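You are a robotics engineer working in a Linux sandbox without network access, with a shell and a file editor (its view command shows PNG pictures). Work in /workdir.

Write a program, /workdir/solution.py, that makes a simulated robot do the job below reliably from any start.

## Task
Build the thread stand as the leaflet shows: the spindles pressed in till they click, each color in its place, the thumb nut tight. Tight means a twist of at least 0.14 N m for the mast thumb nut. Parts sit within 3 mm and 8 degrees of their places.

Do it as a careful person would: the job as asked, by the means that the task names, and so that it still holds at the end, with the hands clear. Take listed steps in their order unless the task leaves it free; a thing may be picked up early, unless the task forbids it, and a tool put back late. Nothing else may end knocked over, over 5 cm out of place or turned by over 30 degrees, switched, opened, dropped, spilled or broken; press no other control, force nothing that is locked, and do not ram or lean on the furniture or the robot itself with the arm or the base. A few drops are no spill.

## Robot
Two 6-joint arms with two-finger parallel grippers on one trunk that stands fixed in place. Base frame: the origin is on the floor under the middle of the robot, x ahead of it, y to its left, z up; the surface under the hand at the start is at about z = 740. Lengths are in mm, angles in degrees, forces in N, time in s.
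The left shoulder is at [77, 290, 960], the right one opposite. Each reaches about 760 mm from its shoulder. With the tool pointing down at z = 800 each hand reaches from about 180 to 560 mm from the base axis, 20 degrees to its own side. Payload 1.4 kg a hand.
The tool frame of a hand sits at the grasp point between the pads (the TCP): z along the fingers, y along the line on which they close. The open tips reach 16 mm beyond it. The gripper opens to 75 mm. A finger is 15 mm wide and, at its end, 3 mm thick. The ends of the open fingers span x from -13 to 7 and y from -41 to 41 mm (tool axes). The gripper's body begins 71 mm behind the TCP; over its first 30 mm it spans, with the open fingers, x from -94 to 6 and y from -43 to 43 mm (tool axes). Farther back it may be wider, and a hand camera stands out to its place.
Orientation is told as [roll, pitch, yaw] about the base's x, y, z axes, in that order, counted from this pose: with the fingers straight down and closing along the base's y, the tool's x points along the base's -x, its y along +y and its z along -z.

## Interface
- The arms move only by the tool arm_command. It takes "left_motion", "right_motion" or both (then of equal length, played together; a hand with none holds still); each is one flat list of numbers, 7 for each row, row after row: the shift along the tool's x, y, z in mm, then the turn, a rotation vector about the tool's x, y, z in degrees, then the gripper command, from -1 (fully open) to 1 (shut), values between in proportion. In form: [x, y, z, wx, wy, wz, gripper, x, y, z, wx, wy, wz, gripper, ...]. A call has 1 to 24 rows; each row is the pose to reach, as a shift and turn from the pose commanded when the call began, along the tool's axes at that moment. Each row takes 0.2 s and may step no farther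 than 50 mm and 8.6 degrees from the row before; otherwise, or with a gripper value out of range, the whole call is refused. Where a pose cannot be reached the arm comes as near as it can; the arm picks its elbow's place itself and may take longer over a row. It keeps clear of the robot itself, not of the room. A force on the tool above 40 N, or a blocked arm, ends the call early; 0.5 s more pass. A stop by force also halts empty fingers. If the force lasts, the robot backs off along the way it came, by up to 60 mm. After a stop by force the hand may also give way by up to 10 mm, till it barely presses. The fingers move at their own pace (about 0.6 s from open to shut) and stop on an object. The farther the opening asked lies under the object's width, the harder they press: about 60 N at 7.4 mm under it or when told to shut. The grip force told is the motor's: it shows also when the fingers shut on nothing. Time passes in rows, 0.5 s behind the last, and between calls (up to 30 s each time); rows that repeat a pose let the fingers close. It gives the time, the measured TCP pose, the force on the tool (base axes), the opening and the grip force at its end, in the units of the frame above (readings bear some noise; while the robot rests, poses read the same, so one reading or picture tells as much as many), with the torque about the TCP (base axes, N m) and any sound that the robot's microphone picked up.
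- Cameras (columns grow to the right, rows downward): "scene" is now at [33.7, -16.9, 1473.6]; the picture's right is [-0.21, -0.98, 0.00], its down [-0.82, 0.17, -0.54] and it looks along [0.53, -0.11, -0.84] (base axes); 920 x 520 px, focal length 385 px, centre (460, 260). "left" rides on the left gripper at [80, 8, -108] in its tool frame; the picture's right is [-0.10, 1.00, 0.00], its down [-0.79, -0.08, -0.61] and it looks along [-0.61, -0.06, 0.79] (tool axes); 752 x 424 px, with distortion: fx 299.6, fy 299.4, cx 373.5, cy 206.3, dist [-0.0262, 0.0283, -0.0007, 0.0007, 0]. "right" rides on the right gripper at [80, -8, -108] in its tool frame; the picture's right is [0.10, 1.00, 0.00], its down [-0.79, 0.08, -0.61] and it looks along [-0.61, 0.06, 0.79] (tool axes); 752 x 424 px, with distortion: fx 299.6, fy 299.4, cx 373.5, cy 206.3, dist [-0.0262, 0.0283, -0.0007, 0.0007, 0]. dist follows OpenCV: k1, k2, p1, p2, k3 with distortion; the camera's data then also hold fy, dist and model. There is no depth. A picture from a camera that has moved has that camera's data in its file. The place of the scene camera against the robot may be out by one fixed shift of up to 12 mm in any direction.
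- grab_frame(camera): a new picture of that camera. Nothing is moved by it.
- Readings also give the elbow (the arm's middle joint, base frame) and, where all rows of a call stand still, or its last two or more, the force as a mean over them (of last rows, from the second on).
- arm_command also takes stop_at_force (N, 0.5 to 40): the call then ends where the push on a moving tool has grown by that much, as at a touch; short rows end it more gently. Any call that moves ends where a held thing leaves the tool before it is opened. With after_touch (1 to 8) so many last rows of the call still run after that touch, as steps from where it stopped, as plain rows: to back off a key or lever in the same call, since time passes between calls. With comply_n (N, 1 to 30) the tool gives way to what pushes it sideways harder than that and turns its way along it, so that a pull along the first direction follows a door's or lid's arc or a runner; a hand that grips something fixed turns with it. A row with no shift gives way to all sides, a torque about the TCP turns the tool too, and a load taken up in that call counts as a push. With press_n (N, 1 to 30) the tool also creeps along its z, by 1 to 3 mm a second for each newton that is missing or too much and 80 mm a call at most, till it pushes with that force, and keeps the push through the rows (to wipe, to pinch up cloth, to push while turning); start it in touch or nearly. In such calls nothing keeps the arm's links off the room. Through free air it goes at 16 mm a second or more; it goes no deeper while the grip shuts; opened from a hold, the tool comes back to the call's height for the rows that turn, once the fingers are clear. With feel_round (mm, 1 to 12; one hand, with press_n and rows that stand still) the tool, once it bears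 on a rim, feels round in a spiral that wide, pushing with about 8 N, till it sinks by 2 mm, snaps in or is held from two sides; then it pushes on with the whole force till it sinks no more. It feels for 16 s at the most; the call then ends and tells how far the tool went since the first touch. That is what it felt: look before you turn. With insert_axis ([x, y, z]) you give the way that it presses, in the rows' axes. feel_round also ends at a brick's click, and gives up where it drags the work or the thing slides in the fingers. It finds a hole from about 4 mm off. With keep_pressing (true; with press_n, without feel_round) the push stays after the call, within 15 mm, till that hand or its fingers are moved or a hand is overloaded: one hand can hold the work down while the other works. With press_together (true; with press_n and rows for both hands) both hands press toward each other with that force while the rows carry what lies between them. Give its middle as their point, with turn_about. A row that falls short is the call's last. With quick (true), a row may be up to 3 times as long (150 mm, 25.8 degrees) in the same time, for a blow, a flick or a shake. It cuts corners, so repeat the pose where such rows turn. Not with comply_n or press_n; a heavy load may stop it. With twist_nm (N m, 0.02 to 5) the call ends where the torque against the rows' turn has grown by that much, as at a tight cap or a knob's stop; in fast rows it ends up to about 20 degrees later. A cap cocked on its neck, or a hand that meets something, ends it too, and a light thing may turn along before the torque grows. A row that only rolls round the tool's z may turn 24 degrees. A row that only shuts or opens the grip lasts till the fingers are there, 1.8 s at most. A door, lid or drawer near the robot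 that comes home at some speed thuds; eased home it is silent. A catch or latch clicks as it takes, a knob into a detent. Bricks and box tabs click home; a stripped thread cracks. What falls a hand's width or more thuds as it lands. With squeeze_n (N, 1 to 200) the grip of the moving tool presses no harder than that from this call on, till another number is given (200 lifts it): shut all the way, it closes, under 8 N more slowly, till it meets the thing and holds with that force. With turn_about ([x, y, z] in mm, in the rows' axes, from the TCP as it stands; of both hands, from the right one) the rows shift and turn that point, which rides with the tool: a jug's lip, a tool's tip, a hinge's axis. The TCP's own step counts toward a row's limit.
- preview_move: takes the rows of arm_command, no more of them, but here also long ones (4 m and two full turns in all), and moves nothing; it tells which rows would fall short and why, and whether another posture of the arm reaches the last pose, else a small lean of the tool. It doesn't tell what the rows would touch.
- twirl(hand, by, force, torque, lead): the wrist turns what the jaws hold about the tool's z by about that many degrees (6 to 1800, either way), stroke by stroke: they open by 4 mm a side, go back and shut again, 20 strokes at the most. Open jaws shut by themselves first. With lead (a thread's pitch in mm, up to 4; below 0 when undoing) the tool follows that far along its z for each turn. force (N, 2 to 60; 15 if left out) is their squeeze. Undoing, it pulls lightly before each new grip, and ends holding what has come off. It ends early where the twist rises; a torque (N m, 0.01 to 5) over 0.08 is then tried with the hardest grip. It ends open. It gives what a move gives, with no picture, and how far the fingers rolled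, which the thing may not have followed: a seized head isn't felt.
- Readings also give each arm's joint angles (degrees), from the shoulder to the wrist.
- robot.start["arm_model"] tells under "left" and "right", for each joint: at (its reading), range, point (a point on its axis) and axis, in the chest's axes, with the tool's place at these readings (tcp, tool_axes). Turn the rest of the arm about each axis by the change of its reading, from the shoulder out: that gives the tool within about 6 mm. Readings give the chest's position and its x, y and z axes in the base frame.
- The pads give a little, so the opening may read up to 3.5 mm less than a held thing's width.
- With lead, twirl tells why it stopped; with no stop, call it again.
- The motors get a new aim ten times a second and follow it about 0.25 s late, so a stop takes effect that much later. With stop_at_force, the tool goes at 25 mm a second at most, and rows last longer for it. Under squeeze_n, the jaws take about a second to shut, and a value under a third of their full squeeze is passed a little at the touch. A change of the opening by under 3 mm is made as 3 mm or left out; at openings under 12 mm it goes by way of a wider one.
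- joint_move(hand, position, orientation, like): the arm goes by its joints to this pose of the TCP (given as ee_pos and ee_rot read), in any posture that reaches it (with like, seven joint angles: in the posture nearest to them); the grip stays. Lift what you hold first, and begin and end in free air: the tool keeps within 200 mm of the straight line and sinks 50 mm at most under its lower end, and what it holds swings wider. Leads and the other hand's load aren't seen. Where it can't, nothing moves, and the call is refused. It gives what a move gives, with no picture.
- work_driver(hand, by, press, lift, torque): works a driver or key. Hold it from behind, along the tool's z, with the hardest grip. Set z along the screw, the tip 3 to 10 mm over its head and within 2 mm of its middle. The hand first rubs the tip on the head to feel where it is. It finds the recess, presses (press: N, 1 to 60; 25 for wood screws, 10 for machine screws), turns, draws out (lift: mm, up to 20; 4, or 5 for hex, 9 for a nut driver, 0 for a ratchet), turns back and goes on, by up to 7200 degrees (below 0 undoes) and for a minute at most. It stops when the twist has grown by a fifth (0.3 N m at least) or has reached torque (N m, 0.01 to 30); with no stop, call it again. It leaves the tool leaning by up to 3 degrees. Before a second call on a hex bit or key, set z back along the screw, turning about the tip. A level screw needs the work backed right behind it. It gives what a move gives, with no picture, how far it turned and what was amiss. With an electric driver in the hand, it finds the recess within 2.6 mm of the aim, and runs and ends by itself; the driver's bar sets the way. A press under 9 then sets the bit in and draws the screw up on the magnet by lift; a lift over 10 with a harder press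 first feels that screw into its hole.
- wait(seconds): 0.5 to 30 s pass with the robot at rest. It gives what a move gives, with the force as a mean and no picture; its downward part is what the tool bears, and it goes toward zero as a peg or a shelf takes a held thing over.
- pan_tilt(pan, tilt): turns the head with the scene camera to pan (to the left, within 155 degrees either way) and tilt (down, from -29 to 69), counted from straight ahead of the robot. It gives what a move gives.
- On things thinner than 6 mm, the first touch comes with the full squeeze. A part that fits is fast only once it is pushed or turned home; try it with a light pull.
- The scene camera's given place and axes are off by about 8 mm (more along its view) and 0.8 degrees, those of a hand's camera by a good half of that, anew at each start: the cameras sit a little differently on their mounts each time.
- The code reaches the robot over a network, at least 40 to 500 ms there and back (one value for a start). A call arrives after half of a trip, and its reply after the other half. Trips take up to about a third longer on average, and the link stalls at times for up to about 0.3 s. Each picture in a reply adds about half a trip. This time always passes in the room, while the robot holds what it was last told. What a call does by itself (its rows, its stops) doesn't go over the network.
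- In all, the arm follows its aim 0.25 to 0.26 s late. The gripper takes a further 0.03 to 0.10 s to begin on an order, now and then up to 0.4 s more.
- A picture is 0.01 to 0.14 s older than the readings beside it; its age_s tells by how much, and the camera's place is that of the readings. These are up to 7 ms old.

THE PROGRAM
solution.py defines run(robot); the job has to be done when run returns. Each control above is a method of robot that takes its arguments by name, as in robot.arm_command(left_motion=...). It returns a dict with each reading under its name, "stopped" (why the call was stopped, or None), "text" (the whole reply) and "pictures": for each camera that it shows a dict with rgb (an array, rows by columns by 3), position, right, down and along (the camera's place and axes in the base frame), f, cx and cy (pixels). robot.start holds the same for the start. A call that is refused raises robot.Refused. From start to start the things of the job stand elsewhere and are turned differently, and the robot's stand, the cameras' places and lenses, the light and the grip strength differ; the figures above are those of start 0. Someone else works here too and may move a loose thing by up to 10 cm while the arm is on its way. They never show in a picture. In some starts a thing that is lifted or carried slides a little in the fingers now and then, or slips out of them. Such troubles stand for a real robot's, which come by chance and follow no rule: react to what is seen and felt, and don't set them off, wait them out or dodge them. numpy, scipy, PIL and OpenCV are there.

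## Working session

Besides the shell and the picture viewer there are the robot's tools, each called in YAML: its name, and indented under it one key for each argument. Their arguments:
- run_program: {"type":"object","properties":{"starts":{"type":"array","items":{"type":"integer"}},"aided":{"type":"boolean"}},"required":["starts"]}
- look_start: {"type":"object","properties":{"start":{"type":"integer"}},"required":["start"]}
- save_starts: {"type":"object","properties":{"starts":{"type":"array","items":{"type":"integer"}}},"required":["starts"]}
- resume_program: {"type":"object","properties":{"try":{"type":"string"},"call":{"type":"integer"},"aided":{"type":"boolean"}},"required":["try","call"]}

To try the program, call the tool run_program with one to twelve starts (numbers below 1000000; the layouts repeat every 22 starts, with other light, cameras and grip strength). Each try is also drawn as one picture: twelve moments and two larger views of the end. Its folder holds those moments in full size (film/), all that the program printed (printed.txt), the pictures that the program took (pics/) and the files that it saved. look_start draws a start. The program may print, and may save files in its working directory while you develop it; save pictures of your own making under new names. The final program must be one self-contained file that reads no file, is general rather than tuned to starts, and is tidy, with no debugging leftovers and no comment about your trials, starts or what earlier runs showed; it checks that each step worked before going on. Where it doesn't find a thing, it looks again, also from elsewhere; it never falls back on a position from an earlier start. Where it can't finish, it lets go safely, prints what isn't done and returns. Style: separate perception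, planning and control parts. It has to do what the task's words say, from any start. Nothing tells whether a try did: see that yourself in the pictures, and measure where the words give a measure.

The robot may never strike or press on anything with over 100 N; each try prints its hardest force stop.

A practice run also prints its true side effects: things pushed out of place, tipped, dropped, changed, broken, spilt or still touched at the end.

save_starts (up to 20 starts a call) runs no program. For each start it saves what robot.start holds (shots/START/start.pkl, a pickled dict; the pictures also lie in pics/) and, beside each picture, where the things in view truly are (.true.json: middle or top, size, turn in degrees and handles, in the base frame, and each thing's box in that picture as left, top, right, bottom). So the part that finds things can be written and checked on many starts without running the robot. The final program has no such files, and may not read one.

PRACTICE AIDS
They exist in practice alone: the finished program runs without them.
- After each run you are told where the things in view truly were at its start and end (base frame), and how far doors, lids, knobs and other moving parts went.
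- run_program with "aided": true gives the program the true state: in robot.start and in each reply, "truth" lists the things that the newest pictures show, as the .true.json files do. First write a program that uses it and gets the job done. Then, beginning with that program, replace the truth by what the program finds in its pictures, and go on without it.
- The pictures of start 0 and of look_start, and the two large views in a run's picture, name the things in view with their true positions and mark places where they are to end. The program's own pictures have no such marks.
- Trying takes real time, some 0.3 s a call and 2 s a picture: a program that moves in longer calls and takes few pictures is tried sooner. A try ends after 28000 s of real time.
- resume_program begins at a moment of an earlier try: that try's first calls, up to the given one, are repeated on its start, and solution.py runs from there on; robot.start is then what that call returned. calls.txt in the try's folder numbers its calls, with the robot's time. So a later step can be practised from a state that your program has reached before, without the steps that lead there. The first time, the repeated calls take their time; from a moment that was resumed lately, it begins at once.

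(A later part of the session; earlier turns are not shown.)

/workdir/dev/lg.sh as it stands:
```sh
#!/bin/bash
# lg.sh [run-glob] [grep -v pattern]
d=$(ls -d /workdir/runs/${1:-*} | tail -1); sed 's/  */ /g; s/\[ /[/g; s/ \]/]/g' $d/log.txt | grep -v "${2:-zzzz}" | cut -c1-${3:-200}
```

```bash
cd /workdir; cat src/j_sight.py
```

```text
import numpy as np
from a_geometry import *
from c_things import *
from d_fitting import *
from e_calibration import *
from f_world import *
from i_survey import *
from tracing import trace

# ======================================================================== perception: the parts in the hands' cameras

FOUND = 0.33  # the least share of a part's edges that must show where they should
BLURS = (4, 2, 1.2, 0.8)


def likeliest(view, starts, reach, others, count):
    """The bodies and their twists that match the picture best when slid by up to reach mm."""
    scored = []
    for body, twists in starts:
        freedom = body.freedoms[0]
        score, twists = search(view, [body], twists, freedom, reach * view.scale(freedom.pivot), others)
        scored.append((score, body, twists))
    return best_of(scored, count)


class Sighting:
    """Pictures from the arms' cameras, placed by the board, the base and what sits on it. Parts can be fitted in."""

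    def __init__(self, world, *arms):
        self.world, self.views, self.hands, self.twists = world, [], {}, {}
        self.base = Body(BASE, world.base, Freedom(place_of(world.base), world.base_covariance))
        self.parts = {}
        for part in world.seated:
            self.parts[part] = self.seated_body(part, part.place, part.kind.slack)
        self.landmarks = [Body(BOARD, np.eye(4)), self.base, *self.parts.values()]
        for arm in arms:
            self.add(arm)

    def seated_body(self, part, place, slack):
        host = self.parts[place.host] if place.host else self.base
        T = host.T @ place.offset
        return Body(part.shape, T, Freedom(place_of(T), scatter(*slack)), *host.freedoms)

    @property
    def bodies(self):
        return list(dict.fromkeys([*self.landmarks, *self.parts.values()]))

    def add(self, arm):
        """Takes a picture with the arm's camera, and places it by the landmarks that show in it."""
        view = arm.view()
        view.occluders = self.world.grippers(arm)
        fit = self._anchor(arm, view)
        if fit.support() < 0.4 and len(fit.matches()) > 150:
            arm.calibration.loosen()
            fit = self._anchor(arm, view)
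        holds = fit.support() > 0.3 and len(fit.matches()) > 50
        view.ignored = [body for body in self.landmarks if not holds or fit.support(body) < 0.25]
        if holds:
            self.twists = {**self.twists, **fit.twists}
        self.views.append(view)
        trace("anchor", self, arm, view, fit)

    def _anchor(self, arm, view):
        self.hands[arm] = Freedom(place_of(arm.tool), arm.calibration.spread())
        view.freedoms = [self.hands[arm]]
        skews = [{self.parts[bar].freedoms[0]: np.r_[0, 0, 0, 0, 0, angle]} for bar in self.world.bars for angle in (-4, -2, 2, 4)]
        return anchor(view, self.landmarks, self.world.occluders(*self.world.seated), skews)

    def _others(self, part):
        landmarks = [(body.shape, displaced(body.T, body.freedoms, self.twists)) for body in self.landmarks]
        return self.world.occluders(part, *self.parts) + landmarks

    def find(self, part, guesses, reach, trials=2):
        """Fits the part in, if a view shows it within reach mm of one of the guesses (a body and its twist)."""
        others = self._others(part)
        starts = [(body, {**self.twists, body.freedoms[0]: twist}) for body, twist in guesses]
        for view in self.views:
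            body, fit = max(((body, Fit([view], [body], twists, others, BLURS, 2.0, only=body.freedoms[:1]))
                             for body, twists in [starts[0], *likeliest(view, starts, reach, others, trials)]),
                            key=lambda pair: pair[1].merit)
            trace("find", self, part, body, fit)
            if fit.support() > FOUND:
                self.parts[part], self.twists = body, fit.twists
                return True
        return False

    def fit(self, twists):
        return Fit(self.views, self.bodies, twists, self.world.occluders(*self.parts), (*BLURS, 0.6), 2.5)

    def conclude(self):
        """Fits everything together, and updates the world and the arms' calibration by it."""
        world, fit = self.world, self.fit(self.twists)
        world.base, world.base_covariance = fit.pose(self.base), fit.covariance(self.base.freedoms[0])
        for part, body in self.parts.items():
            part.T = fit.pose(body)
        for bar in world.bars:
            bar.place.offset = pose(turn_about(Z, world.skew_of(bar)), place_of(bar.place.offset))
        for arm, freedom in self.hands.items():
            if arm.held in self.parts:
                arm.in_hand = inverse(nudged(arm.tool, fit.twists.get(freedom, np.zeros(6)))) @ arm.held.T
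            arm.calibration.learn(fit.twists.get(freedom, np.zeros(6)), fit.covariance(freedom))
            arm.update()
        trace("conclude", self, fit)
        return fit


class HeldSighting(Sighting):
    """Pictures of the part in an arm's hand: from that hand's camera, and then from the other's.

    sights are the lines of sight along which both the part and the stand show.
    """

    def __init__(self, world, arm):
        super().__init__(world, arm)
        self.arm, self.part, self.sights = arm, arm.held, []
        pivot, axes, wobble = place_of(arm.tool), axes_of(arm.tool), self.part.kind.wobble
        body = self._body(arm.tool @ arm.as_gripped, (1.5, 0.6, 1.5), (wobble, 5, wobble))
        known, closing = twist_about(pivot, self.part.T, body.T), axes[:, 1]
        self.turns = [np.r_[0, 0, 0, closing * angle] for angle in sorted(steps(16, 4), key=abs)]
        self.has_moved = not self.find(self.part, [(body, known + each) for each in self.turns], 8)
        if self.has_moved:
            down = unit(closing * closing[2] - Z)
            poses = [pivoted(shifted(self.part.T, drop * down), turn_about(closing, angle), pivot)
                     for drop in (0, 10, 20) for angle in sorted(steps(48, 6), key=abs)]
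            if not self.find(self.part, [(self._body(T, (4, 1, 4), (2 * wobble, 5, 2 * wobble)), np.zeros(6)) for T in poses], 10, 5):
                raise Mishap(f"the {self.part.name} doesn't show in the hand")
        self.body = self.parts[self.part]

    def _body(self, T, shift, angle):
        tool = self.arm.tool
        return Body(self.part.shape, T, Freedom(place_of(tool), scatter(shift, angle, axes_of(tool))), self.hands[self.arm])

    def conclude(self):
        """Also notes if a part that could be stood up and taken anew has slid far in the fingers."""
        arm, fit = self.arm, super().conclude()
        arm.has_slid |= self.part.kind.stands and norm(place_of(inverse(arm.in_hand) - inverse(arm.as_gripped))) > 10
        if self.has_moved:
            arm.as_gripped = arm.in_hand
        return fit

    def add_side_view(self, helper):
        self.add(helper)
        view, fit, slide = self.views[-1], self.fit(self.twists), self.body.freedoms[0]
        if not self.sights or fit.support(self.body, view) < 0.4:
            reach, others = 9 * view.scale(self.part.middle), self._others(self.part)
            scored = [search(view, [self.body], {**self.twists, slide: self.twists[slide] + each}, self.hands[self.arm], reach, others)
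                      for each in self.turns]
            fit = max([fit, *map(self.fit, best_of(scored, 2))], key=lambda fit: fit.merit)
        self.twists = fit.twists
        self.sights = [place_of(self.part.T) - view.eye for view in self.views if fit.support(self.body, view) > 0.25
                       and len(fit.matches(view=view)) > len(fit.matches(self.body, view)) + 60]

    @property
    def doubt(self):
        """Within about how many mm the part's place over the stand is known."""
        information = np.eye(3) / 3 ** 2
        for sight in self.sights:
            information += (np.eye(3) - np.outer(unit(sight), unit(sight))) * (600 / norm(sight)) ** 2
        return np.sqrt(np.linalg.eigvalsh(np.linalg.inv(information)[:2, :2]).max())


def lying_body(shape, T, level, doubt, turn_doubt):
    spreads = ((doubt, doubt, 0.4), (0.2, 0.2, turn_doubt)) if level else ((doubt, doubt, 2.0), turn_doubt + 2)
    return Body(shape, T, Freedom(apply(T, shape.middle), scatter(*spreads)))


def attitudes(world, part):
    """The poses in which a part that was spotted may lie, in groups; each after whether it is level."""
    kind, middle = part.kind, part.middle
    ground = (*middle[:2], world.level_at(middle))
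    low = (*middle[:2], min(world.level_at(middle + 0.7 * part.shape.radius * out) for out in heading(np.arange(8) * 45)))
    groups = [(part.level, [part.T])]
    if min(kind.rests):
        flat = min(kind.rests)
        for turns in bearing(axis_of(part.T)) + steps(12, 3) + [[0], [180]]:
            groups.append((True, [kind.resting(ground, flat, azimuth) for azimuth in turns]))
            groups += [(False, [kind.resting(low, flat + slope, azimuth) for azimuth in turns]) for slope in (-25, -10, 10, 25)]
    elif not kind.round:
        for turns in bearing(part.T[:3, 0]) + steps(12, 4) + [[0], [180]]:
            groups += [(True, [kind.resting(ground, tilt, azimuth) for azimuth in turns]) for tilt in (0, 180)]
            groups += [(False, [kind.resting(ground, tilt, azimuth) for azimuth in turns]) for tilt in (-12, 12)]
    else:
        groups += [(True, [kind.resting(ground, tilt, 0)]) for tilt in ((0,) if kind is BOBBIN else (0, 180))]
        for half in (0, 180):
            groups.append((True, [kind.resting(ground, max(kind.rests), azimuth) for azimuth in range(half, half + 180, 8)]))
            for tilt in range(16, 90 if kind is BOBBIN else 130, 16):
                turns = np.arange(half, half + 180, 16 / np.sin(np.radians(tilt)))
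                groups.append((False, [kind.resting(low, tilt, azimuth) for azimuth in turns]))
    return groups


class Candidate:
    """A way in which a spotted part may lie, fitted to all the pictures of it."""

    def __init__(self, world, part, views, body, twists, is_level):
        others = world.occluders(part) + [(BASE, world.base)]
        fit = Fit(views, [body], twists, others, BLURS, 2.0)
        self.body, self.twists, self.is_level, self.T = body, fit.twists, is_level, fit.pose(body)
        self.middle, self.supports = apply(self.T, part.shape.middle), [fit.support(view=view) for view in views]
        self.is_missed = any(len(fit.matches(view=view)) > 50 and fit.support(view=view) < 0.15 for view in views)
        solids = [(BASE, world.base), *world.clutter, *((other.shape, other.T) for other in world.placed(part) if other.doubt <= 2)]
        has_room = min(shape.distance(apply(inverse(T), self.middle)) for shape, T in solids) > 2
        self.colours = [colour_match(view.at(displaced(view.camera, view.freedoms, fit.twists)), part, self.T, others)
                        for view in views if shows_colour(view, part, self.T)]
        is_plausible = has_room and max(self.colours, default=1) > 0.4
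        weight = (1.15 if is_level else 1) * np.exp(-(norm(self.middle - part.middle) / (35 + part.shape.radius / 2)) ** 2)
        self.evidence = is_plausible * weight * max((fit.matches() - 0.2).sum() - 0.3 * fit.values @ fit.values, 0)


class Recognition:
    """Finds out how a part that was only spotted lies, by pictures from more and more sides."""

    def __init__(self, world, part):
        self.world, self.part, self.views, self.candidates = world, part, [], []

    def add(self, view):
        world, part = self.world, self.part
        others = world.occluders(part) + [(BASE, world.base)]
        starts = [(candidate.body, candidate.twists, candidate.is_level) for candidate in self.candidates[:8]]
        for is_level, poses in attitudes(world, part):
            spreads = scatter((12, 12, 0.6), (0.3, 0.3, 5)) if is_level else scatter((12, 12, 4), 8)
            guesses = [(Body(part.shape, T, Freedom(apply(T, part.shape.middle), spreads)), {}) for T in poses]
            (body, twists), = likeliest(view, guesses, 10 + part.shape.radius / 2, others, 1)
            starts.append((body, Fit([view], [body], twists, others, BLURS, 2.0, only=body.freedoms).twists, is_level))
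        self.views.append(view)
        self.candidates = sorted((Candidate(world, part, self.views, *start) for start in starts), key=lambda each: -each.evidence)
        trace("recognise", self)

    @property
    def best(self):
        return self.candidates[0]

    @property
    def lead(self):
        """By what share the best candidate is ahead of those that truly differ from it."""
        best, widest = self.best, 160 if self.part.kind is BOBBIN else 181
        rivals = [each.evidence for each in self.candidates
                  if 20 < angle_between(axis_of(each.T), axis_of(best.T)) < widest or norm(each.middle - best.middle) > 8]
        return (best.evidence - max(rivals, default=0)) / max(best.evidence, 1)

    @property
    def is_sure(self):
        best = self.best
        if best.is_missed or not best.colours:
            return False
        if len(self.views) == 1:
            return best.is_level and best.supports[0] > 0.48 and self.lead > 0.2
        is_slender = self.part.shape.radius > 40  # any long edge in the room matches much of such a part
        return sorted(best.supports)[-2] > (0.48 if is_slender else 0.38) and self.lead > (0.08 if len(self.views) == 2 else 0)

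    @property
    def is_hopeless(self):
        return not self.best.evidence or max(self.best.supports) < 0.2 + 0.1 * len(self.views)


def placed_view(world, arm):
    """A new picture from the arm's camera, at its true pose as far as that can be told."""
    sighting = Sighting(world, arm)
    sighting.conclude()
    view = sighting.views[0].at(arm.tool @ arm.mount)
    view.freedoms = [Freedom(place_of(arm.tool), arm.calibration.spread())]
    return view


def see_lying(world, arm, part):
    """Corrects the pose of a loose part by a new picture. Tells whether it is still there."""
    sighting = Sighting(world, arm)
    found = sighting.find(part, [(lying_body(part.shape, part.T, part.level, part.doubt + 1, 2), np.zeros(6))], part.doubt + 8)
    sighting.conclude()
    if found:
        part.doubt = 2.0
    return found


def see_held(world, arm):
    """Corrects how the part lies in the arm's hand."""
    HeldSighting(world, arm).conclude()


def sits_in_place(world, arms, part, place):
    """Whether the part shows in its place about as well as anywhere above it. Where it shows, its pose is corrected."""
    sighting = Sighting(world, *arms)
    loose, home = (sighting.seated_body(part, place, slack) for slack in (((2, 2, 8), 3), ((0.7, 0.7, 0.7), 2)))
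    guesses = [(loose, np.r_[0, 0, height, 0, 0, 0]) for height in np.arange(0, part.kind.entry + 1, 4)]
    if not sighting.find(part, guesses, 3):
        return False
    fit = sighting.conclude()
    part.level, part.doubt = False, 2.0
    others = world.occluders(part) + [(BASE, world.base)]
    at_home = Fit(sighting.views, [home], fit.twists, others, BLURS[1:], 2.5, only=home.freedoms[:1])
    miss = difference(part.T, world.pose_of(place))
    trace("note", "seated", part.name, miss, fit.support(loose), at_home.support(), difference(at_home.pose(home), world.pose_of(place)))
    return norm(miss[:2]) < 3 and norm(miss[3:5]) < 7 and (abs(miss[2]) < 2 or at_home.support() > fit.support(loose) - 0.06)


def seen_in_place(world, arm):
    """The seated parts that show in their places in a new picture."""
    sighting = Sighting(world, arm)
    fit = sighting.conclude()
    trace("note", "shown", [(part.name, round(fit.support(body), 2)) for part, body in sighting.parts.items()])
    return [part for part, body in sighting.parts.items() if fit.support(body) > 0.25]


def see_stand(world, arm, part=None):
    """Updates the arm's calibration and the stand's pose. Tells whether the seated part, or the base, shows."""
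    sighting = Sighting(world, arm)
    return sighting.conclude().support(sighting.parts[part] if part else sighting.base) > FOUND
```

```bash
cd /workdir; cat src/c_things.py; for s in 1 7; do echo == $s; dev/lg.sh 037_start$s look 170 | grep "STEP\|MISHAP\|INJECT\|recognise" | cut -c1-170 | head -24; done
```

```text
from functools import lru_cache
import numpy as np
from a_geometry import *
from c_shapes import *

# ======================================================================== the gripper and the kit

FULL_OPENING = 75.0
FINGERTIP = np.array([7.0, 0, 15.2])  # the edge of the shut fingers that is lowest when they point down and outward
FOREARM_RADIUS = 55.0
FOREARM = Shape().rod((0, 0, -40), (0, 0, 290), FOREARM_RADIUS)


def camera_mount(side):
    along, right = unit([-0.6093, -0.06 * side, 0.7906]), unit([-0.0977 * side, 0.9952, 0])
    down = unit(np.cross(along, right))
    return pose(np.c_[np.cross(down, along), down, along], (81.2, 7.3 * side, -107.9))


def finger_outline(opening):
    """The edges of the fingers that the hand's camera sees clearly, in the tool's frame."""
    corners = np.array([(8.4, 22.3, -48), (7.3, 7.8, -10.7), (7.6, 2.85, 15.8), (7.6, 0, 15.8), (-6, 0, 14.8),
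                        (-43.6, 1.8, -30)]) + opening / 2 * Y
    return Shape().outline(corners, closed=False).outline(corners * (1, -1, 1), closed=False)


@lru_cache(None)
def gripper_shape(opening):
    """The fingers and the gripper's body, in the tool's frame."""
    sections = [((-6, 7.5), 3, 15.7), ((-27.5, 7.5), 8, -10.5), ((-64, 8.5), 25, -54)]
    shape = Shape()
    for side in (-1, 1):
        for pair in zip(sections, sections[1:]):
            shape.hull([(x, side * (opening / 2 + y), z) for xs, thick, z in pair for x in xs for y in (0, thick)])
    shape.block((-94, 9), (-opening / 2 - 26, opening / 2 + 26), (-75, -54))
    return shape.block((-94, 9), (-46, 46), (-100, -66))


@lru_cache(None)
def hand_shape(side, opening):
    """All that moves with the tool and may hit things, with some room to spare round the camera and the wrist."""
    shape, mount = Shape(), camera_mount(side)
    for corners in gripper_shape(opening).corners:
        shape.hull(corners)
    shape.block((-12, 12), (-12, 12), (-26, -1), mount).rod((-20, 0, -135), apply(mount, -14 * Z), 8)
    return shape.rod((-44, 0, -100), (-44, 0, -140), 40).rod((-44, 0, -135), (-44, 0, -200), 88)


# The world's frame lies on the parts board, under the middle of the base as it is laid out;
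# x points away from the robot. The base's own frame starts out the same.
TABLE = -11.0
BOARD_X, BOARD_Y = (-76.3, 183.0), (-359.7, 359.7)
RACK_SEATS = [at(-31.5, y, 16.0) for y in (168.0, 210.0, 252.0)]
MAST_ON_BEARERS = pose(turn_about(X, 90), (133.5, 290.5, 14.0))
BAR_ON_BEARERS = at(153.0, -200.0, 8.0)

SPINDLE_SEATS = [at(-25.5, y, 18.0) for y in (75.0, 0.0, -75.0)]
BOBBIN_SEAT, PIN_TOP = at(38.5, -80.0, 22.0), 39.5
MAST_SEAT, SOCKET_TOP = at(38.5, 0.0, 10.0), 40.0
SPINDLE_FOOT, SPINDLE_TOP, COLLAR, FLANGE = -14.0, 74.0, 4.0, 4.0
MAST_SHOULDER, TENON_TOP, STUD_TOP, BAR_THICKNESS = 191.0, 198.0, 211.0, 8.0
THREAD_START = 5.5  # how far above the bar the nut takes on the thread


def base_shape():
    shape = Shape().box((-56.5, 18.2), (-109.8, 109.8), (2.7, 18)).box((18.2, 56), (-109.8, 109.8), (2.7, 9.7))
    for seat in SPINDLE_SEATS:
        shape.rim(4.25, 18, seat[:2, 3])
    shape.box((25.6, 51.4), (-12.9, 12.9), (9.7, SOCKET_TOP)).rectangle((32.1, 44.9), (-6.4, 6.4), SOCKET_TOP)
    pin = BOBBIN_SEAT[:2, 3]
    return shape.frustum((7.8, 9.7), (7.8, 22), pin).frustum((2.65, 22), (2.65, PIN_TOP), pin)


def bar_shape():
    shape = Shape().box((-9, 9), (-88, 88), (0, BAR_THICKNESS)).rectangle((-4.35, 4.35), (-4.35, 4.35), BAR_THICKNESS)
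    for root, eye in ((75, 75), (-12, 0), (-75, -75)):
        shape.rod((-9, root, 4), (-59, eye, 4), 1.3).rod((-64, eye, 2.8), (-64, eye, 5.2), 6.2)
        shape.rim(6, 4.5, (-64, eye)).rim(4, 4.5, (-64, eye))
    return shape


BASE = base_shape()
BOARD = Shape().box(BOARD_X, BOARD_Y, (TABLE, -0.2), foot=False).box((-43.4, -19.4), (150.2, 270.1), (0, 15.8))
BOARD_PLAN = Shape().block(BOARD_X, BOARD_Y, (-999, 999))
RACK = Shape().block((-43.4, -19.4), (150.2, 270.1), (0, 15.8))
BEARERS = Shape()
for bearer_xs, bearer_y in (((118, 149), 245), ((118, 149), 135), ((125, 168), -155), ((125, 168), -245)):
    BEARERS.block(bearer_xs, (bearer_y - 3.5, bearer_y + 3.5), (0, 8))
TABLE_TOP = Shape().block((-900, 900), (-1200, 1200), (TABLE - 100, TABLE))
BEYOND_TABLE = Shape().block((-500, 600), (630, 900), (TABLE, 220)).block((-500, 600), (720, 900), (TABLE, 370))
TRUNK = (Shape().block((-200, 60), (-50, 50), (700, 1400)).block((-200, 180), (-420, 420), (856, 897))  # in the robot's frame
         .rod((60, 300, 893), (60, 300, 1010), 64).rod((60, -300, 893), (60, -300, 1010), 64))


def support_level(point):
    on_board = BOARD_X[0] < point[0] < BOARD_X[1] and BOARD_Y[0] < point[1] < BOARD_Y[1]
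    return 0.0 if on_board else TABLE


class Grip:
    """A way to hold a part: the point on it that lies depth beyond the TCP, and the tool's angles in the part's frame.

    Fingers that close with a cant or a twist turn the part till it lies flat on the pads; span is the room that it takes up
    between them at first. A makeshift grip only serves to move the part to a handier place.
    """

    def __init__(self, point, width, depth, tilt, lean=0.0, azimuth=0.0, cant=0.0, twist=0.0, span=None, cost=0.0,
                 makeshift=False):
        R = turn_about(Z, azimuth) @ turn_about(X, lean) @ turn_about(-Y, tilt) @ DOWN
        self.holding = pose(R, point) @ at(0, 0, -depth)
        self.closing = moved(self.holding, np.array([0, 0, 0, cant, 0, twist]), point)
        self.width, self.span, self.twist, self.cost, self.makeshift = width, span or width, twist, cost, makeshift

    def fits(self, opening):
        """Whether fingers that stop at this opening hold the part as meant."""
        return opening > 2.5 if self.width is None else max(self.width - 4.5, self.width / 4) < opening < self.width + 3


def scoops(height, span, depth):
    """Grips that take a round part anyhow, from whatever side a hand can reach."""
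    return [Grip(height * Z, None, depth, tilt, lean, span=span, cost=20, makeshift=True)
            for tilt in range(-165, 181, 15) for lean in steps(80, 20)]


def over_tips(height, depth, tilt):
    """The point on a part's axis at which a grip keeps the fingertips at this height."""
    return Z * (height + (15.7 - depth) * abs(np.cos(np.radians(tilt))) + 7.5 * abs(np.sin(np.radians(tilt))))


def tilt_cost(tilt, best=35):
    return ((tilt - best) / 25) ** 2 if 0 <= tilt <= 70 else 4.0


class Kind:
    """A sort of part.

    play is the room that the open fingers leave it on each side; wobble, the degrees by which it may lie askew on the
    pads; slack, the mm and degrees by which it may be off when seated. entries are the heights above its seat at which
    it meets an opening, and touch is the force that feels it into them. rests maps the tilts at which it may be set down
    to the tilts at which it then lies. shades bounds the logarithm of its brightness over that of the table.
    symmetry counts the turns about its axis that leave it the same.
    """

    def __init__(self, name, shape, grips, squeeze, play, wobble, slack, entries, rests, touch=2.5, shades=(-3, 3),
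                 symmetry=36):
        self.name, self.shape, self.grips, self.squeeze, self.play = name, shape, grips, squeeze, play
        self.wobble, self.slack, self.rests, self.shades = wobble, slack, rests, shades
        self.entries, self.entry, self.touch = entries, entries[0], touch
        self.sound = np.array([not grip.makeshift for grip in grips])
        self.round = symmetry > 4
        self.stands = self.round and 0 in rests
        self.turns = pose(turn_about(Z, np.arange(symmetry) * 360 / symmetry))

    def like(self, goal, T):
        """Of the poses in which such a part looks as it does at goal, the one nearest to T."""
        if self.round:
            return pose(swing(axis_of(T), axis_of(goal)) @ axes_of(T), place_of(goal))
        goals = goal @ self.turns
        return goals[norm(difference(goals, T)[:, 3:]).argmin()]

    def lying(self, point, R):
        """The pose of such a part, turned by R, on a level support at point."""
        lowest = (self.shape.samples @ R.T)[:, 2].min()
        return pose(R, np.array(point, float) - (R @ self.shape.middle) * (1, 1, 0) - lowest * Z)

    def resting(self, point, tilt, azimuth):
        return self.lying(point, turn_about(Z, azimuth) @ turn_about(Y, tilt))

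    def usual_rests(self):
        """The poses in which such a part mostly lies, round the origin."""
        tilt = min(self.rests)
        return [self.resting(np.zeros(3), tilt, azimuth) for azimuth in range(0, 1 if self.round and not tilt else 360, 6)]


# The logarithms of red over green and of green over blue.
TINTS = {"red": (1.0, 0.05), "yellow": (0.18, 1.0), "blue": (-0.35, -0.5), "purple": (0.35, -0.6), None: (0.0, 0.02)}
COLOURS = ("red", "yellow", "blue")
LOW_TILTS, ALL_TILTS = range(0, 66, 5), range(-170, 181, 10)
STEEP_TILTS = [tilt for tilt in ALL_TILTS if tilt not in LOW_TILTS]

BOBBIN = Kind(
    "bobbin",
    Shape().frustum((10.25, 0), (10.25, 1)).frustum((9.8, 1), (9.8, 10.6), rims=(False, False))
    .frustum((10.25, 10.6), (10.25, 11.6)).rim(3.1, 0).rim(3.1, 11.6),
    [Grip(over_tips(1, 11, tilt), 20.5, 11, tilt, cost=tilt_cost(tilt, 25)) for tilt in LOW_TILTS]
    + [Grip(5.8 * Z, 20.5, 9, tilt, cost=4) for tilt in ALL_TILTS] + scoops(5.8, 24, 11),
    squeeze=20, play=7, wobble=2, slack=(0.3, 0.5), entries=[PIN_TOP - BOBBIN_SEAT[2, 3]], rests={0: 0, 25: 0, 90: 90})
NUT = Kind(
    "thumb nut",
    Shape().frustum((7, 0), (7, 5)).frustum((14.4, 5), (14.4, 14), rims=(True, False))
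    .frustum((14.4, 14), (13.6, 15), rims=(False, True)).rim(3.9, 15).rim(3.9, 0),
    [Grip(over_tips(2, 10, tilt), 28, 10, tilt, cost=tilt_cost(tilt)) for tilt in LOW_TILTS]
    + [Grip(10 * Z, 28, depth, tilt, cost=4, makeshift=True) for tilt in ALL_TILTS for depth in (6, 12.5)] + scoops(10, 32, 11),
    squeeze=25, play=7, wobble=2, slack=((0.3, 0.3, 3), 1), rests={0: 0, 20: 0, 90: 90}, shades=(-4, -0.65),
    entries=[STUD_TOP - MAST_SHOULDER - BAR_THICKNESS - THREAD_START], touch=1.5)
HOLDER = Kind(
    "cone holder",
    Shape().frustum((21, 0), (21, FLANGE)).frustum((11.25, FLANGE), (9.85, 26.3), rims=(True, False))
    .frustum((9.85, 26.3), (8.5, 28.6), rims=(False, True)).rim(5.1, 28.6).rim(5.1, 0),
    [Grip(over_tips(height, depth, tilt), 21, depth, tilt, cost=tilt_cost(tilt) + cost)
     for tilt in LOW_TILTS for height, depth, cost in ((7, 6, 0), (13, 10, 2))]
    + [Grip(19 * Z, 21, 8, tilt, cost=3, makeshift=True) for tilt in ALL_TILTS]
    + [Grip(height * Z, 21, depth, tilt, cant=cant, span=21 + abs(cant) / 4, cost=(cant / 25) ** 2 + depth / 2, makeshift=True)
       for tilt in range(20, 90, 3) for cant in (-40, -30, -18, 0, 18, 30, 40) for height, depth in ((21, 9), (25, 11), (26, 13))]
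    + scoops(14, 44, 11),
    squeeze=20, play=6, wobble=1.5, slack=(0.4, 0.5), entries=[SPINDLE_TOP - COLLAR], rests={0: 0, 28: 0, 115: 115},
    touch=2.0, shades=(-0.15, 3))
CONE = Kind(
    "cone",
    Shape().frustum((22.1, 4.3), (16.6, 54), rims=(True, False)).frustum((16.6, 54), (15, 57), rims=(False, True))
    .frustum((9.7, 57), (9.7, 62)).rim(7.3, 62).frustum((14.5, 0), (14.5, 4.3), rims=(True, False)).rim(12, 0),
    [Grip(height * Z, 45 - 0.22 * height, 4, tilt, cost=tilt_cost(tilt)) for tilt in [*LOW_TILTS, *STEEP_TILTS]
     for height in (30, 40)] + scoops(30, 60, 8),
    squeeze=25, play=8, wobble=2.5, slack=(1, 2), entries=[SPINDLE_TOP - COLLAR - FLANGE], rests={0: 0, 96.3: 96.3})
SPINDLE = Kind(
    "spindle",
    Shape().frustum((4, -12.7), (4, 0)).frustum((8, 0), (8, COLLAR)).frustum((4, COLLAR), (4, 72), rims=(True, False))
    .frustum((4, 72), (2.2, SPINDLE_TOP), rims=(False, True)),
    [Grip(height * Z, 8, 4, tilt, cost=tilt_cost(tilt) + cost) for tilt in range(15, 66, 5)
     for height, cost in ((38, 0), (52, 0.5))]
    + [Grip(height * Z, 8, depth, tilt, cost=tilt_cost(tilt) + depth / 2) for tilt in range(55, 71, 3)
       for height in (26, 38) for depth in (11, 13)]
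    + [Grip(30 * Z, 8, 12.5, tilt, cost=4, makeshift=True) for tilt in ALL_TILTS] + scoops(30, 24, 12.5),
    squeeze=60, play=8, wobble=0.7, slack=(0, 0), entries=[-SPINDLE_FOOT], rests={93: 93})
MAST = Kind(
    "mast",
    Shape().box((-6, 6), (-6, 6), (1, MAST_SHOULDER)).box((-4, 4), (-4, 4), (MAST_SHOULDER, TENON_TOP))
    .frustum((2.9, TENON_TOP), (2.9, STUD_TOP)),
    [Grip(height * Z, 12, depth, tilt, twist=twist,
          cost=((tilt - 60) / 40) ** 2 + (twist / 25) ** 2 + abs(height - 95) / 40 + (depth - 5) / 8)
     for tilt in range(50, 131, 10) for height in (75, 95, 112, 130) for depth in (5, 10, 12)
     for twist in (-36, -30, -24, -12, 0, 12, 24, 30, 36)],
    squeeze=60, play=9, wobble=0.5, slack=(0.2, (0.6, 0.6, 1.5)), entries=[SOCKET_TOP - MAST_SEAT[2, 3]], rests={90: 90},
    symmetry=4)
BAR = Kind(
    "guide bar",
    bar_shape(),
    [Grip((-24, -8.4, 4), 2.5, depth, tilt, lean, azimuth=-13.5, cost=tilt_cost(tilt, 40) + (lean / 30) ** 2 + cost)
     for tilt in LOW_TILTS for lean in steps(40, 10) for depth, cost in ((8, 0), (13, 3))],
    squeeze=50, play=8, wobble=3, slack=(0.3, (0.7, 0.7, 2.5)), rests={0: 0}, shades=(-0.15, 3), symmetry=1,
    entries=[STUD_TOP - MAST_SHOULDER, TENON_TOP - MAST_SHOULDER], touch=1.5)

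FINISHED_STAND = [(MAST.shape, MAST_SEAT), (BAR.shape, MAST_SEAT @ at(0, 0, MAST_SHOULDER)),
                  *((kind.shape, seat @ at(0, 0, z)) for seat in SPINDLE_SEATS for kind, z in ((SPINDLE, 0), (CONE, COLLAR + FLANGE)))]
== 1
#28 recognise cone holder [6] sup [0.59] lvl True lead 0.73 ev 93 SURE [-6. 391. 3.] err[1. 0.2 0.3] tilt 0.0/0
#31 recognise cone holder [7] sup [0.69] lvl True lead 0.71 ev 114 SURE [142. 337. 14.] err[1.4 0.4 0.3] tilt 0.1/0
#33 recognise cone holder [8] sup [0.63] lvl True lead 0.61 ev 87 SURE [19. 243. 14.] err[0.9 0.3 0.3] tilt 0.0/0
#36 recognise thumb nut [9] sup [0.65] lvl True lead 0.23 ev 70 SURE [-130. 122. -3.] err[0.2 0.2 0.6] tilt 0.1/0
#38 recognise blue cone [10] sup [0.83] lvl True lead 0.63 ev 178 SURE [40. -200. 31.] err[0.4 0.1 -0.] tilt 0.0/0
#40 recognise red cone [11] sup [0.82] lvl True lead 0.61 ev 181 SURE [-104. -236. 20.] err[0.1 0. -0.] tilt 0.1/0
#42 recognise bobbin [12] sup [0.31] lvl False lead 1.00 ev 10 - [-93. -347. -2.] err[-6.5 -262.5 -1.6] tilt 22.5/41
#45 recognise bobbin [12, 13] sup [0.39 0.17] lvl False lead 0.00 ev 0 - [-91. -347. -3.] err[-4.2 -262.6 -2.8] tilt 19.8/41
#47 recognise yellow cone [14] sup [0.74] lvl True lead 0.66 ev 154 SURE [-71. -344. 31.] err[0.4 -0.2 -0.1] tilt 0.1/0
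#54 recognise bobbin [15] sup [0.64] lvl False lead 0.41 ev 76 - [-87. -84. 1.] err[-0.6 0. 0.7] tilt 40.9/41
#57 recognise bobbin [15, 16] sup [0.63 0.6] lvl False lead 0.65 ev 161 SURE [-87. -84. -0.] err[-0.2 0.1 -0.2] tilt 40.6/41
#57 STEP ready clock 139.2 real 134 cpu 29
#73 INJECT drop spindle [-7. 118. 136.]
#75 MISHAP the spindle slipped out of the left hand @ check_hold < play < must_play < close < dropping < travel < carry_over < line_up < put_in < install
#95 recognise spindle [22] sup [0.45] lvl True lead 0.23 ev 51 - [-75. 118. 6.] err[0.2 0.2 -0.6] tilt 93.0/91
#98 recognise spindle [22, 23] sup [0.52 0.48] lvl True lead 0.71 ev 111 SURE [-75. 119. 6.] err[0.7 0.8 -0.5] tilt 92.7/91
#123 recognise spindle [27] sup [0.46] lvl True lead 0.58 ev 66 - [-163. 427. -4.] err[0.2 0. -0.4] tilt 92.9/93
#126 recognise spindle [27, 28] sup [0.45 0.55] lvl True lead 0.58 ev 133 - [-163. 427. -4.] err[0.2 0.2 -0.4] tilt 93.0/93
#130 recognise spindle [27, 28, 29] sup [0.45 0.55 0.52] lvl True lead 0.70 ev 201 SURE [-163. 427. -4.] err[0.1 0.2 -0.4] tilt 92.9/93
#167 MISHAP arm_command was refused: row 19 steps farther than a row can; nothing moved @ call < _send < play < click_in < put_in < install
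#187 recognise spindle [38] sup [0.45] lvl True lead 0.25 ev 52 - [-241. 2. -3.] err[2.2 -4.2 2.3] tilt 93.5/93
#190 recognise spindle [38, 39] sup [0.55 0.64] lvl True lead 0.52 ev 162 SURE [-243. 7. -3.] err[0.2 0.8 2.2] tilt 93.4/93
#235 STEP spindle clock 558.4 real 566 cpu 68
#254 INJECT drop spindle [10. 35. 113.]
== 7
#27 recognise cone holder [6] sup [0.5] lvl False lead 0.38 ev 73 - [-88. 311. 10.] err[0.2 0.3 -0.3] tilt 23.6/23
#30 recognise cone holder [6, 7] sup [0.5 0.68] lvl False lead 0.77 ev 166 SURE [-89. 312. 11.] err[-0.6 0.5 0.7] tilt 23.4/23
#33 recognise cone holder [8] sup [0.57] lvl True lead 0.71 ev 105 SURE [86. 247. 14.] err[0.7 -0.1 0.3] tilt 0.1/0
#36 recognise bobbin [9] sup [0.55] lvl True lead 0.54 ev 84 - [-97. 73. -5.] err[0.2 0.5 -0.1] tilt 0.0/0
#39 recognise bobbin [9, 10] sup [0.55 0.49] lvl True lead 0.56 ev 135 SURE [-97. 73. -5.] err[0.2 0.4 -0.] tilt 0.0/0
#41 recognise cone holder [11] sup [0.7] lvl False lead 0.23 ev 29 - [-124. -140. 3.] err[-209. -387. -11.2] tilt 142.3/0
#44 recognise cone holder [11, 12] sup [0.3 0.48] lvl True lead 0.05 ev 22 - [-129. -134. 3.] err[-214.8 -380.8 -10.7] tilt 115.0/0
#48 recognise cone holder [11, 12, 13] sup [0.27 0.34 0.31] lvl False lead 0.00 ev 19 - [-130. -139. -0.] err[-215.8 -386. -14.5] tilt 89.7/0
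#50 recognise blue cone [14] sup [0.79] lvl True lead 0.75 ev 169 SURE [-123. -137. 20.] err[0.4 0.1 -0.1] tilt 0.1/0
#52 recognise yellow cone [15] sup [0.58] lvl True lead 0.66 ev 109 SURE [-37. -148. 31.] err[0.8 0.4 -0.1] tilt 0.2/0
#55 recognise thumb nut [16] sup [0.66] lvl True lead 0.26 ev 71 SURE [-68. -270. 8.] err[0.5 0.1 0.6] tilt 0.0/0
#57 recognise red cone [17] sup [0.73] lvl True lead 0.51 ev 157 SURE [78. -345. 31.] err[1. -0.3 0.] tilt 0.1/0
#64 recognise cone holder [18] sup [0.35] lvl False lead 1.00 ev 10 - [-114. -105. 8.] err[-199.5 -351.8 -6.1] tilt 135.4/0
#66 recognise cone holder [18, 19] sup [0.26 0.21] lvl False lead 1.00 ev 5 - [-110. -103. 7.] err[-195.7 -350.1 -7.4] tilt 128.1/0
#68 recognise cone holder [20] sup [0.52] lvl True lead 0.55 ev 91 SURE [-8. 383. 3.] err[0.4 0.3 0.2] tilt 0.1/0
#68 STEP ready clock 158.1 real 160 cpu 40
#83 INJECT drop spindle [116. 254. 242.]
#85 MISHAP the spindle slipped out of the left hand @ check_hold < play < must_play < close < dropping < travel < carry_over < line_up < put_in < install
#93 recognise spindle [24] sup [0.44] lvl False lead 0.14 ev 40 - [60. 77. 13.] err[-1.7 2. 0.2] tilt 107.0/102
#95 recognise spindle [24, 25] sup [0.45 0.49] lvl False lead 0.45 ev 88 - [62. 75. 12.] err[0.5 0.3 -1.4] tilt 102.9/102
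#98 recognise spindle [24, 25, 26] sup [0.43 0.5 0.5] lvl False lead 0.61 ev 129 SURE [62. 76. 12.] err[0.4 1.1 -0.6] tilt 101.7/102
#98 MISHAP no hand can get at the spindle @ make_room < fetch < install
#108 recognise spindle [27] sup [0.43] lvl False lead 0.41 ev 31 - [60. 76. 11.] err[-1.2 1.1 -2.3] tilt 105.2/102
#110 recognise spindle [27, 28] sup [0.44 0.49] lvl False lead 0.56 ev 71 - [60. 76. 11.] err[-1.1 1.4 -1.8] tilt 104.0/102
```

```bash
cd /workdir; cat src/g_planning.py
```

```text
import copy
import numpy as np
from scipy.sparse.csgraph import dijkstra
from a_geometry import *
from c_things import *
from f_world import *

# ======================================================================== planning

BACK_OFF = 50.0
LIFT = 30.0
REGRIP_COST = 7.0
PINCH_OPENING = 24.0


def backed(tools, distance):
    """The tools drawn back and upward from what lies between their fingers."""
    closing = tools[..., :3, 1]
    upward = unit(Z - closing[..., 2:] * closing)
    return shifted(tools, distance * unit(upward - axis_of(tools)))


def opening_for(kind, grip):
    return float(min(2 * round(grip.span / 2 + kind.play), FULL_OPENING))


def forearm_gaps(arm, postures, obstacles):
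    joints = apply(arm.calibration.robot_base, arm.chain.forward(postures)[1])
    points = np.concatenate([np.linspace(joints[:, 2], joints[:, 3], 8), joints[None, :, 4]])
    return np.array([shape.distance(apply(inverse(T), points)).min(0) - FOREARM_RADIUS for shape, T, _ in obstacles])


def posture_costs(arm, world, tools, without, least_slack):
    q = arm.postures_for(tools)
    slack = arm.chain.slack(q)
    cost = (np.maximum(14 - slack, 0) / 7) ** 2 + ((q[:, 4] - 90) / 45) ** 2 + (q[:, 5] / 100) ** 2 + (q[:, 0] / 50) ** 4
    cost += sum(8 * np.exp(-(norm(q - snag) / 30) ** 2) for snag in arm.snags)
    cost[slack < least_slack] = np.inf
    free = np.isfinite(cost)
    if free.any():
        cost[free] += np.where(forearm_gaps(arm, q[free], world.obstacles(arm, *without)).min(0) > 5, 0, np.inf)
    return cost


def crowding_costs(shape, poses, world, without, room=0.0):
    """What it costs for the shape to be at each of the poses; it may come close to the supports."""
    cost = np.zeros(len(poses))
    for other, where, doubt in [(*support, None) for support in world.supports()] + world.obstacles(*without):
        free = np.isfinite(cost)
        gaps = shape.gaps(poses[free], other, where, room + (1.0 if doubt is None else 10 + doubt)) - room
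        if doubt is None:
            cost[free] += np.where(gaps > 0.2, 0, np.inf)
        else:
            cost[free] += np.where(gaps > 1 + doubt / 4, (np.maximum(10 + doubt - gaps, 0) / 7) ** 2, np.inf)
    return cost


def holding_costs(arm, world, part, T, tools, openings, rise, least_slack):
    """What it costs for the arm to be at each tool pose by the part at T, to raise it, and to back off from it."""
    without = [part, *world.arms]
    stations = [tools, backed(tools, BACK_OFF), shifted(tools, rise * Z), backed(tools, 20), shifted(tools, rise / 2 * Z)]
    cost = np.zeros(len(tools))
    for station in stations[:3]:
        free = np.isfinite(cost)
        if free.any():
            cost[free] = np.maximum(cost[free], posture_costs(arm, world, station[free], without, least_slack))
    for opening in np.unique(openings):
        hand = hand_shape(arm.side, opening)
        chosen = np.flatnonzero(np.isfinite(cost) & (openings == opening))
        crowding = np.zeros(len(chosen))
        for i, station in enumerate(stations):
            free = np.isfinite(crowding)
            poses = station[chosen[free]]
            here = crowding_costs(hand, poses, world, without)
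            if i in (0, 1, 3) and part is not arm.held:
                here[hand.gaps(poses, part.shape, T, 1.0) < 0.2] = np.inf
            crowding[free] = np.maximum(crowding[free], here)
        cost[chosen] += crowding
    return cost


class Access:
    """For each of a part's grips, what it costs an arm to take the part at T, or to leave it there, and the tool's pose."""

    def __init__(self, arm, world, part, T, taking, wanted=True, rise=LIFT, least_slack=1.5):
        kind = part.kind
        tools = T @ kind.turns @ np.array([grip.closing if taking else grip.holding for grip in kind.grips])[:, None]
        openings = np.broadcast_to([[opening_for(kind, grip)] for grip in kind.grips], tools.shape[:2])
        outward = unit((place_of(T) - arm.shoulder) * (1, 1, 0))
        tried = (axis_of(tools)[..., 2] < 0.2) & (tools[..., :3, 0] @ unit(outward + Z) < 0.3) & np.c_[wanted]
        costs = np.full(tried.shape, np.inf)
        costs[tried] = holding_costs(arm, world, part, T, tools[tried], openings[tried], rise, least_slack)
        self.arm, self.T, self.costs = arm, T, costs.min(1)
        self.usable = np.isfinite(self.costs)
        self.tools = tools[np.arange(len(tools)), costs.argmin(1)]


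class Transfer:
    """Picking a part up and putting it down, with one arm and one grip."""

    def __init__(self, part, pick, place, final):
        costs = pick.costs + place.costs + [grip.cost + 3 * part.shunned.count(grip) for grip in part.kind.grips]
        best = costs.argmin()
        self.arm, self.grip, self.cost, self.final = pick.arm, part.kind.grips[best], costs[best], final
        self.tool_on_part, self.goal = inverse(pick.T) @ pick.tools[best], place.T


def free_spots(world, part, arm):
    """Places on a level support, handy for the arm, that have room for the part and the hand."""
    xs, ys = grid(range(300, 521, 20), range(-400, 401, 20))
    points = apply(arm.calibration.robot_base, np.c_[xs, ys, 0 * xs])
    points[:, 2] = [support_level(point) for point in points]
    room = np.abs(BOARD_PLAN.distance(points)) + 25
    for shape, T, doubt in [(BEARERS, np.eye(4), 0), (RACK, np.eye(4), 0), *world.obstacles(part, *world.arms)]:
        room = np.minimum(room, shape.distance(apply(inverse(T), points + 12 * Z)) - doubt)
    reach = norm((points - arm.shoulder)[:, :2])
    costs = (np.maximum(part.shape.radius + 70 - room, 0) / 15) ** 2 + ((reach - 400) / 50) ** 2
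    costs += norm(points - part.middle) / 200
    spots = []
    for point in points[np.argsort(costs)]:
        if len(spots) < 3 and all(norm(point - spot) > 110 for spot in spots):
            spots.append(point)
    return spots


def plan_staging(world, part, places=(), limit=np.inf):
    """The best transfer to a free spot, given the accesses to the goal; None unless all in all it costs under limit."""
    kind, best = part.kind, None
    handy = np.array([grip.cost < 1 for grip in kind.grips])
    picks = [Access(arm, world, part, part.T, True) for arm in world.arms]
    for tilt, last_tilt in kind.rests.items():
        azimuths = [0] if tilt == 0 and kind.round else range(0, 360, 30)
        for pick in (pick for pick in picks if pick.usable.any()):
            for spot in free_spots(world, part, pick.arm)[:3 if len(azimuths) == 1 else 2]:
                for azimuth in azimuths:
                    rest, lying = kind.resting(spot, tilt, azimuth), kind.resting(spot, last_tilt, azimuth)
                    first = Transfer(part, pick, Access(pick.arm, world, part, rest, False, pick.usable), False)
                    if first.cost + REGRIP_COST >= limit:
                        continue
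                    again = [Access(arm, world, part, lying, True, kind.sound) for arm in world.arms]
                    onward = [Transfer(part, *pair, True).cost for pair in zip(again, places)]
                    onward += [3 * REGRIP_COST + access.costs[handy].min() for access in again] + [9 * REGRIP_COST]
                    if first.cost + REGRIP_COST + min(onward) < limit:
                        best, limit = first, first.cost + REGRIP_COST + min(onward)
        if best and limit < 9 * REGRIP_COST:
            break
    return best


def plan_transfer(world, part, goal, rise):
    """The first transfer on the cheapest way to bring the part to its goal, or None."""
    places = [Access(arm, world, part, goal, False, part.kind.sound, rise, 4.0) for arm in world.arms]
    direct = min((Transfer(part, Access(place.arm, world, part, part.T, True, place.usable), place, True)
                  for place in places), key=lambda transfer: transfer.cost)
    is_good = direct.cost < (1.5 if part.kind.round else 4) * REGRIP_COST
    staging = None if is_good else plan_staging(world, part, places, direct.cost)
    return staging or (direct if np.isfinite(direct.cost) else None)


def stays_handy(world, part, stand):
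    """Whether a hand could still take the part well with all of the stand (shapes and poses) built."""
    later = copy.copy(world)
    later.fixtures = world.fixtures + stand
    later.parts = [other for other in world.parts if other.kind is part.kind]
    return any(Access(arm, later, part, part.T, True, part.kind.sound).costs.min() < 4 for arm in world.arms)


def plan_placing(arm, world, goal, rise):
    """The best of the goal's like poses for the part as it now lies in the hand, or None."""
    part = arm.held
    goals = goal @ part.kind.turns
    openings = np.full(len(goals), arm.release_opening)
    costs = holding_costs(arm, world, part, goal, goals @ inverse(arm.in_hand), openings, rise, 1.5)
    return goals[costs.argmin()] if np.isfinite(costs.min()) else None


def plan_parting(arm, world, is_urgent):
    """A pose at a free spot in which the arm can leave what it holds: at rest or, if need be, low over it; or None."""
    part, azimuths = arm.held, range(0, 360, 30)
    spots = free_spots(world, part, arm)
    goals = [part.kind.resting(spot, tilt, azimuth) for tilt in part.kind.rests for spot in spots
             for azimuth in azimuths[:1 if part.kind.round and not tilt else None]]
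    goals += [part.kind.lying(spot + height * Z, turn_about(Z, azimuth) @ axes_of(part.T))
              for height in (0, 10, 25) for spot in spots for azimuth in azimuths if is_urgent]
    return next((goal for goal in goals if plan_placing(arm, world, goal, LIFT) is not None), None)


def is_far_out(world, part):
    """Whether a round part stands so far out that no hand gets a good grip on it."""
    if not (part.kind.round and part.level) or min(norm((part.middle - arm.shoulder)[:2]) for arm in world.arms) < 640:
        return False
    costs = [grip.cost for grip in part.kind.grips]
    return min((Access(arm, world, part, part.T, True).costs + costs).min() for arm in world.arms) > 4.5


def plan_drag(world, part):
    """An arm, a pose at which its shut fingertips bear on a part that lies far out, and a way to draw it nearer; or None."""
    top = (*part.middle[:2], apply(part.T, part.shape.samples)[:, 2].max())
    plans, without = [], [part, *world.arms]
    for arm in world.arms:
        outward = bearing(part.middle - arm.shoulder)
        angles, lengths = grid(outward + 180 + steps(70, 10), range(15, 61, 5))
        ways = lengths[:, None] * heading(angles)
        gains = norm((part.middle - arm.shoulder)[:2]) - norm((part.middle + ways - arm.shoulder)[:, :2])
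        for share in (0.5, 1.1):
            gains -= crowding_costs(part.shape, shifted(part.T, share * ways + Z), world, without)
        gains[[support_level(part.middle + 1.3 * way) != support_level(part.middle) for way in ways]] = -np.inf
        way = ways[gains.argmax()]
        azimuths, tilts, leans = grid(outward + steps(30, 10), range(45, 80, 2), steps(45, 15))
        tools = pose(turn_about(Z, azimuths) @ turn_about(X, leans) @ turn_about(-Y, tilts) @ DOWN, top) @ at(*-FINGERTIP)
        costs = (leans / 25) ** 2 - gains.max() / 4
        for station in (tools, shifted(tools, way), shifted(tools, LIFT * Z)):
            costs += posture_costs(arm, world, station, without, 1.5)
            costs += crowding_costs(hand_shape(arm.side, 0), station, world, without) / 2
        if gains.max() > 6 and np.isfinite(costs.min()):
            plans.append((costs.min(), arm, tools[costs.argmin()], way))
    return min(plans, key=lambda plan: plan[0])[1:] if plans else None


def plan_strokes(world, nut):
    """An arm, and the grip and the turns about the nut's axis with which it can best turn the nut clockwise."""
    plans, without = [], [nut, *world.arms]
    for arm in world.arms:
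        angles = bearing(place_of(nut.T) - arm.shoulder) + steps(90, 3)[::-1]
        for tilt in (45, 50, 55, 60, 65, 70):
            grip = Grip(over_tips(4.5, 7, tilt), 28, 7, tilt)
            tools = pose(turn_about(Z, angles), place_of(nut.T)) @ grip.holding
            costs = posture_costs(arm, world, tools, without, 7.0)
            costs += crowding_costs(hand_shape(arm.side, opening_for(NUT, grip)), tools, world, without)
            free = np.flatnonzero(np.isfinite(costs))
            run = max(np.split(free, np.flatnonzero(np.diff(free) > 1) + 1), key=len)
            while len(run) > 38:
                run = run[1:] if costs[run[0]] > costs[run[-1]] else run[:-1]
            if len(run) > 8:
                plans.append((tilt / 5 - len(run), arm, grip, angles[run[0]], angles[run[-1]]))
    return min(plans, key=lambda plan: plan[0])[1:] if plans else None


def plan_pinch(world, bar, goal):
    """An arm and a tool pose at which its fingers shut on one of the bar's outer wires, with the bar at goal; or None."""
    grips = [Grip((-48, y, 4), 2.5, 8, tilt, lean, cost=tilt_cost(tilt, 55) + (lean / 20) ** 2)
             for y in (-75, 75) for tilt in range(30, 71, 10) for lean in (-15, 0, 15)]
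    tools = goal @ np.array([grip.holding for grip in grips])
    plans = [(cost + grip.cost, arm, tool) for arm in world.arms for grip, tool, cost in
             zip(grips, tools, holding_costs(arm, world, bar, goal, tools, np.full(len(tools), PINCH_OPENING), 0.0, 3.0))]
    cost, arm, tool = min(plans, key=lambda plan: plan[0])
    return (arm, tool) if np.isfinite(cost) else None


def plan_lookout(arm, world, target, subjects=(), sights=(), elevation=55.0, distance=200.0):
    """Tool poses from which the camera sees the target well, from other sides than sights; each after its cost."""
    azimuths, tilts, dips, distances = grid(bearing(target - arm.shoulder) + steps(75, 15), range(0, 76, 15), (12, 24),
                                            (180, 225, 290, 360))
    tools = tool_pose(np.zeros(3), azimuths, tilts)
    cameras = tools @ arm.mount
    lines = (axes_of(cameras) @ turn_about(X, dips))[..., 2]
    eyes = target - distances[:, None] * lines
    tools = shifted(tools, eyes - place_of(cameras))
    costs = posture_costs(arm, world, tools, (), 4.0) + np.abs(distances - distance) / 50
    costs += ((90 - angle_between(lines, -Z) - elevation) / 25) ** 2
    for sight in sights:
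        costs += (np.maximum(np.abs(angle_between(lines, sight) - 90) - 35, 0) / 12) ** 2
    for probe in target + 8 * np.r_[np.eye(3), -np.eye(3)[:2]]:
        hidden = [shape.hides(apply(inverse(T), probe), apply(inverse(T), eyes))
                  for shape, T in world.occluders(*subjects) + world.grippers(arm)]
        costs += 1.5 * np.any(hidden, 0)
    free = np.isfinite(costs)
    costs[free] += crowding_costs(arm.shape, tools[free], world, [arm], room=12.0)
    return [(costs[i], arm, tools[i]) for i in np.flatnonzero(np.isfinite(costs))]


def plan_route(arm, world, goal):
    """Postures that lead the arm, and what it holds, to the goal posture clear of everything; or None."""
    routes = (route_with_room(arm, world, goal, *room) for room in ((20, 50, 0.2), (14, 15, 0.12), (7, 5, 0.05)))
    return next((route for route in routes if route), None)


def route_with_room(arm, world, goal, room, headroom, slope):
    """A route that keeps room mm from things and headroom more over the supports; from its ends it gains that by the slope."""
    start = arm.posture
    bodies = [(arm.shape, np.eye(4))] + ([(arm.held.shape, arm.in_hand)] if arm.held else [])
    obstacles = [(*support, headroom) for support in world.supports()[:2]] + world.obstacles(arm, arm.held)
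    snags = [snag for snag in arm.snags if min(norm(snag - start), norm(snag - goal)) > 15]

    def gaps(postures):
        tools = arm.tools_at(postures)
        return np.r_[[shape.gaps(tools @ offset, other, where, room + doubt) - doubt
                      for shape, offset in bodies for other, where, doubt in obstacles],
                     forearm_gaps(arm, postures, obstacles)]

    end_gaps, end_tools = gaps(np.array([start, goal])), arm.tools_at(np.array([start, goal]))

    def is_clear(postures):
        apart = np.maximum(norm(place_of(arm.tools_at(postures))[:, None] - place_of(end_tools)) - 15, 0)
        needed = np.minimum((end_gaps[:, None] - 1.5 + slope * apart).min(-1), room - 0.1)
        return np.all([*(gaps(postures) >= needed), *(norm(postures - snag) > 12 for snag in snags)], 0)

    def is_open(a, b):
        return is_clear(np.linspace(a, b, int(np.abs(b - a).max() / 2) + 3)).all()

    if is_open(start, goal):
        return [start, goal]
    ends = [shifted(T, up * Z + back * way) for T in end_tools for way in (unit((arm.shoulder - place_of(T)) * (1, 1, 0)), -axis_of(T))
            for up, back in ((50, 0), (90, 30), (150, 80), (25, 60), (90, 140), (220, 140))]
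    random = np.random.default_rng(room)
    scattered = np.linspace(start, goal, 40) + random.normal(size=(40, 6)) * (12, 18, 18, 20, 15, 25) - (0, 15, 0, 0, 0, 0)
    nodes = np.unique(np.r_[arm.postures_for(np.array(ends)), scattered], axis=0)
    nodes = nodes[arm.chain.slack(nodes) > 1]
    nodes = np.r_[[start, goal], nodes[is_clear(nodes)]]
    lengths = norm((nodes[:, None] - nodes) * (1, 1, 0.8, 0.5, 0.5, 0.3)) + 8
    checked = set()
    for _ in range(120):
        distances, before = dijkstra(lengths, directed=False, indices=1, return_predecessors=True)
        if not np.isfinite(distances[0]):
            break
        route = [0]
        while route[-1] != 1:
            route.append(before[route[-1]])
        blocked = next((leg for leg in zip(route, route[1:]) if leg not in checked and not is_open(*nodes[list(leg)])), None)
        if blocked is None:
            return list(nodes[route])
        checked.update(zip(route, route[1:route.index(blocked[1])]))
        lengths[blocked] = lengths[blocked[::-1]] = 0
    return None
```

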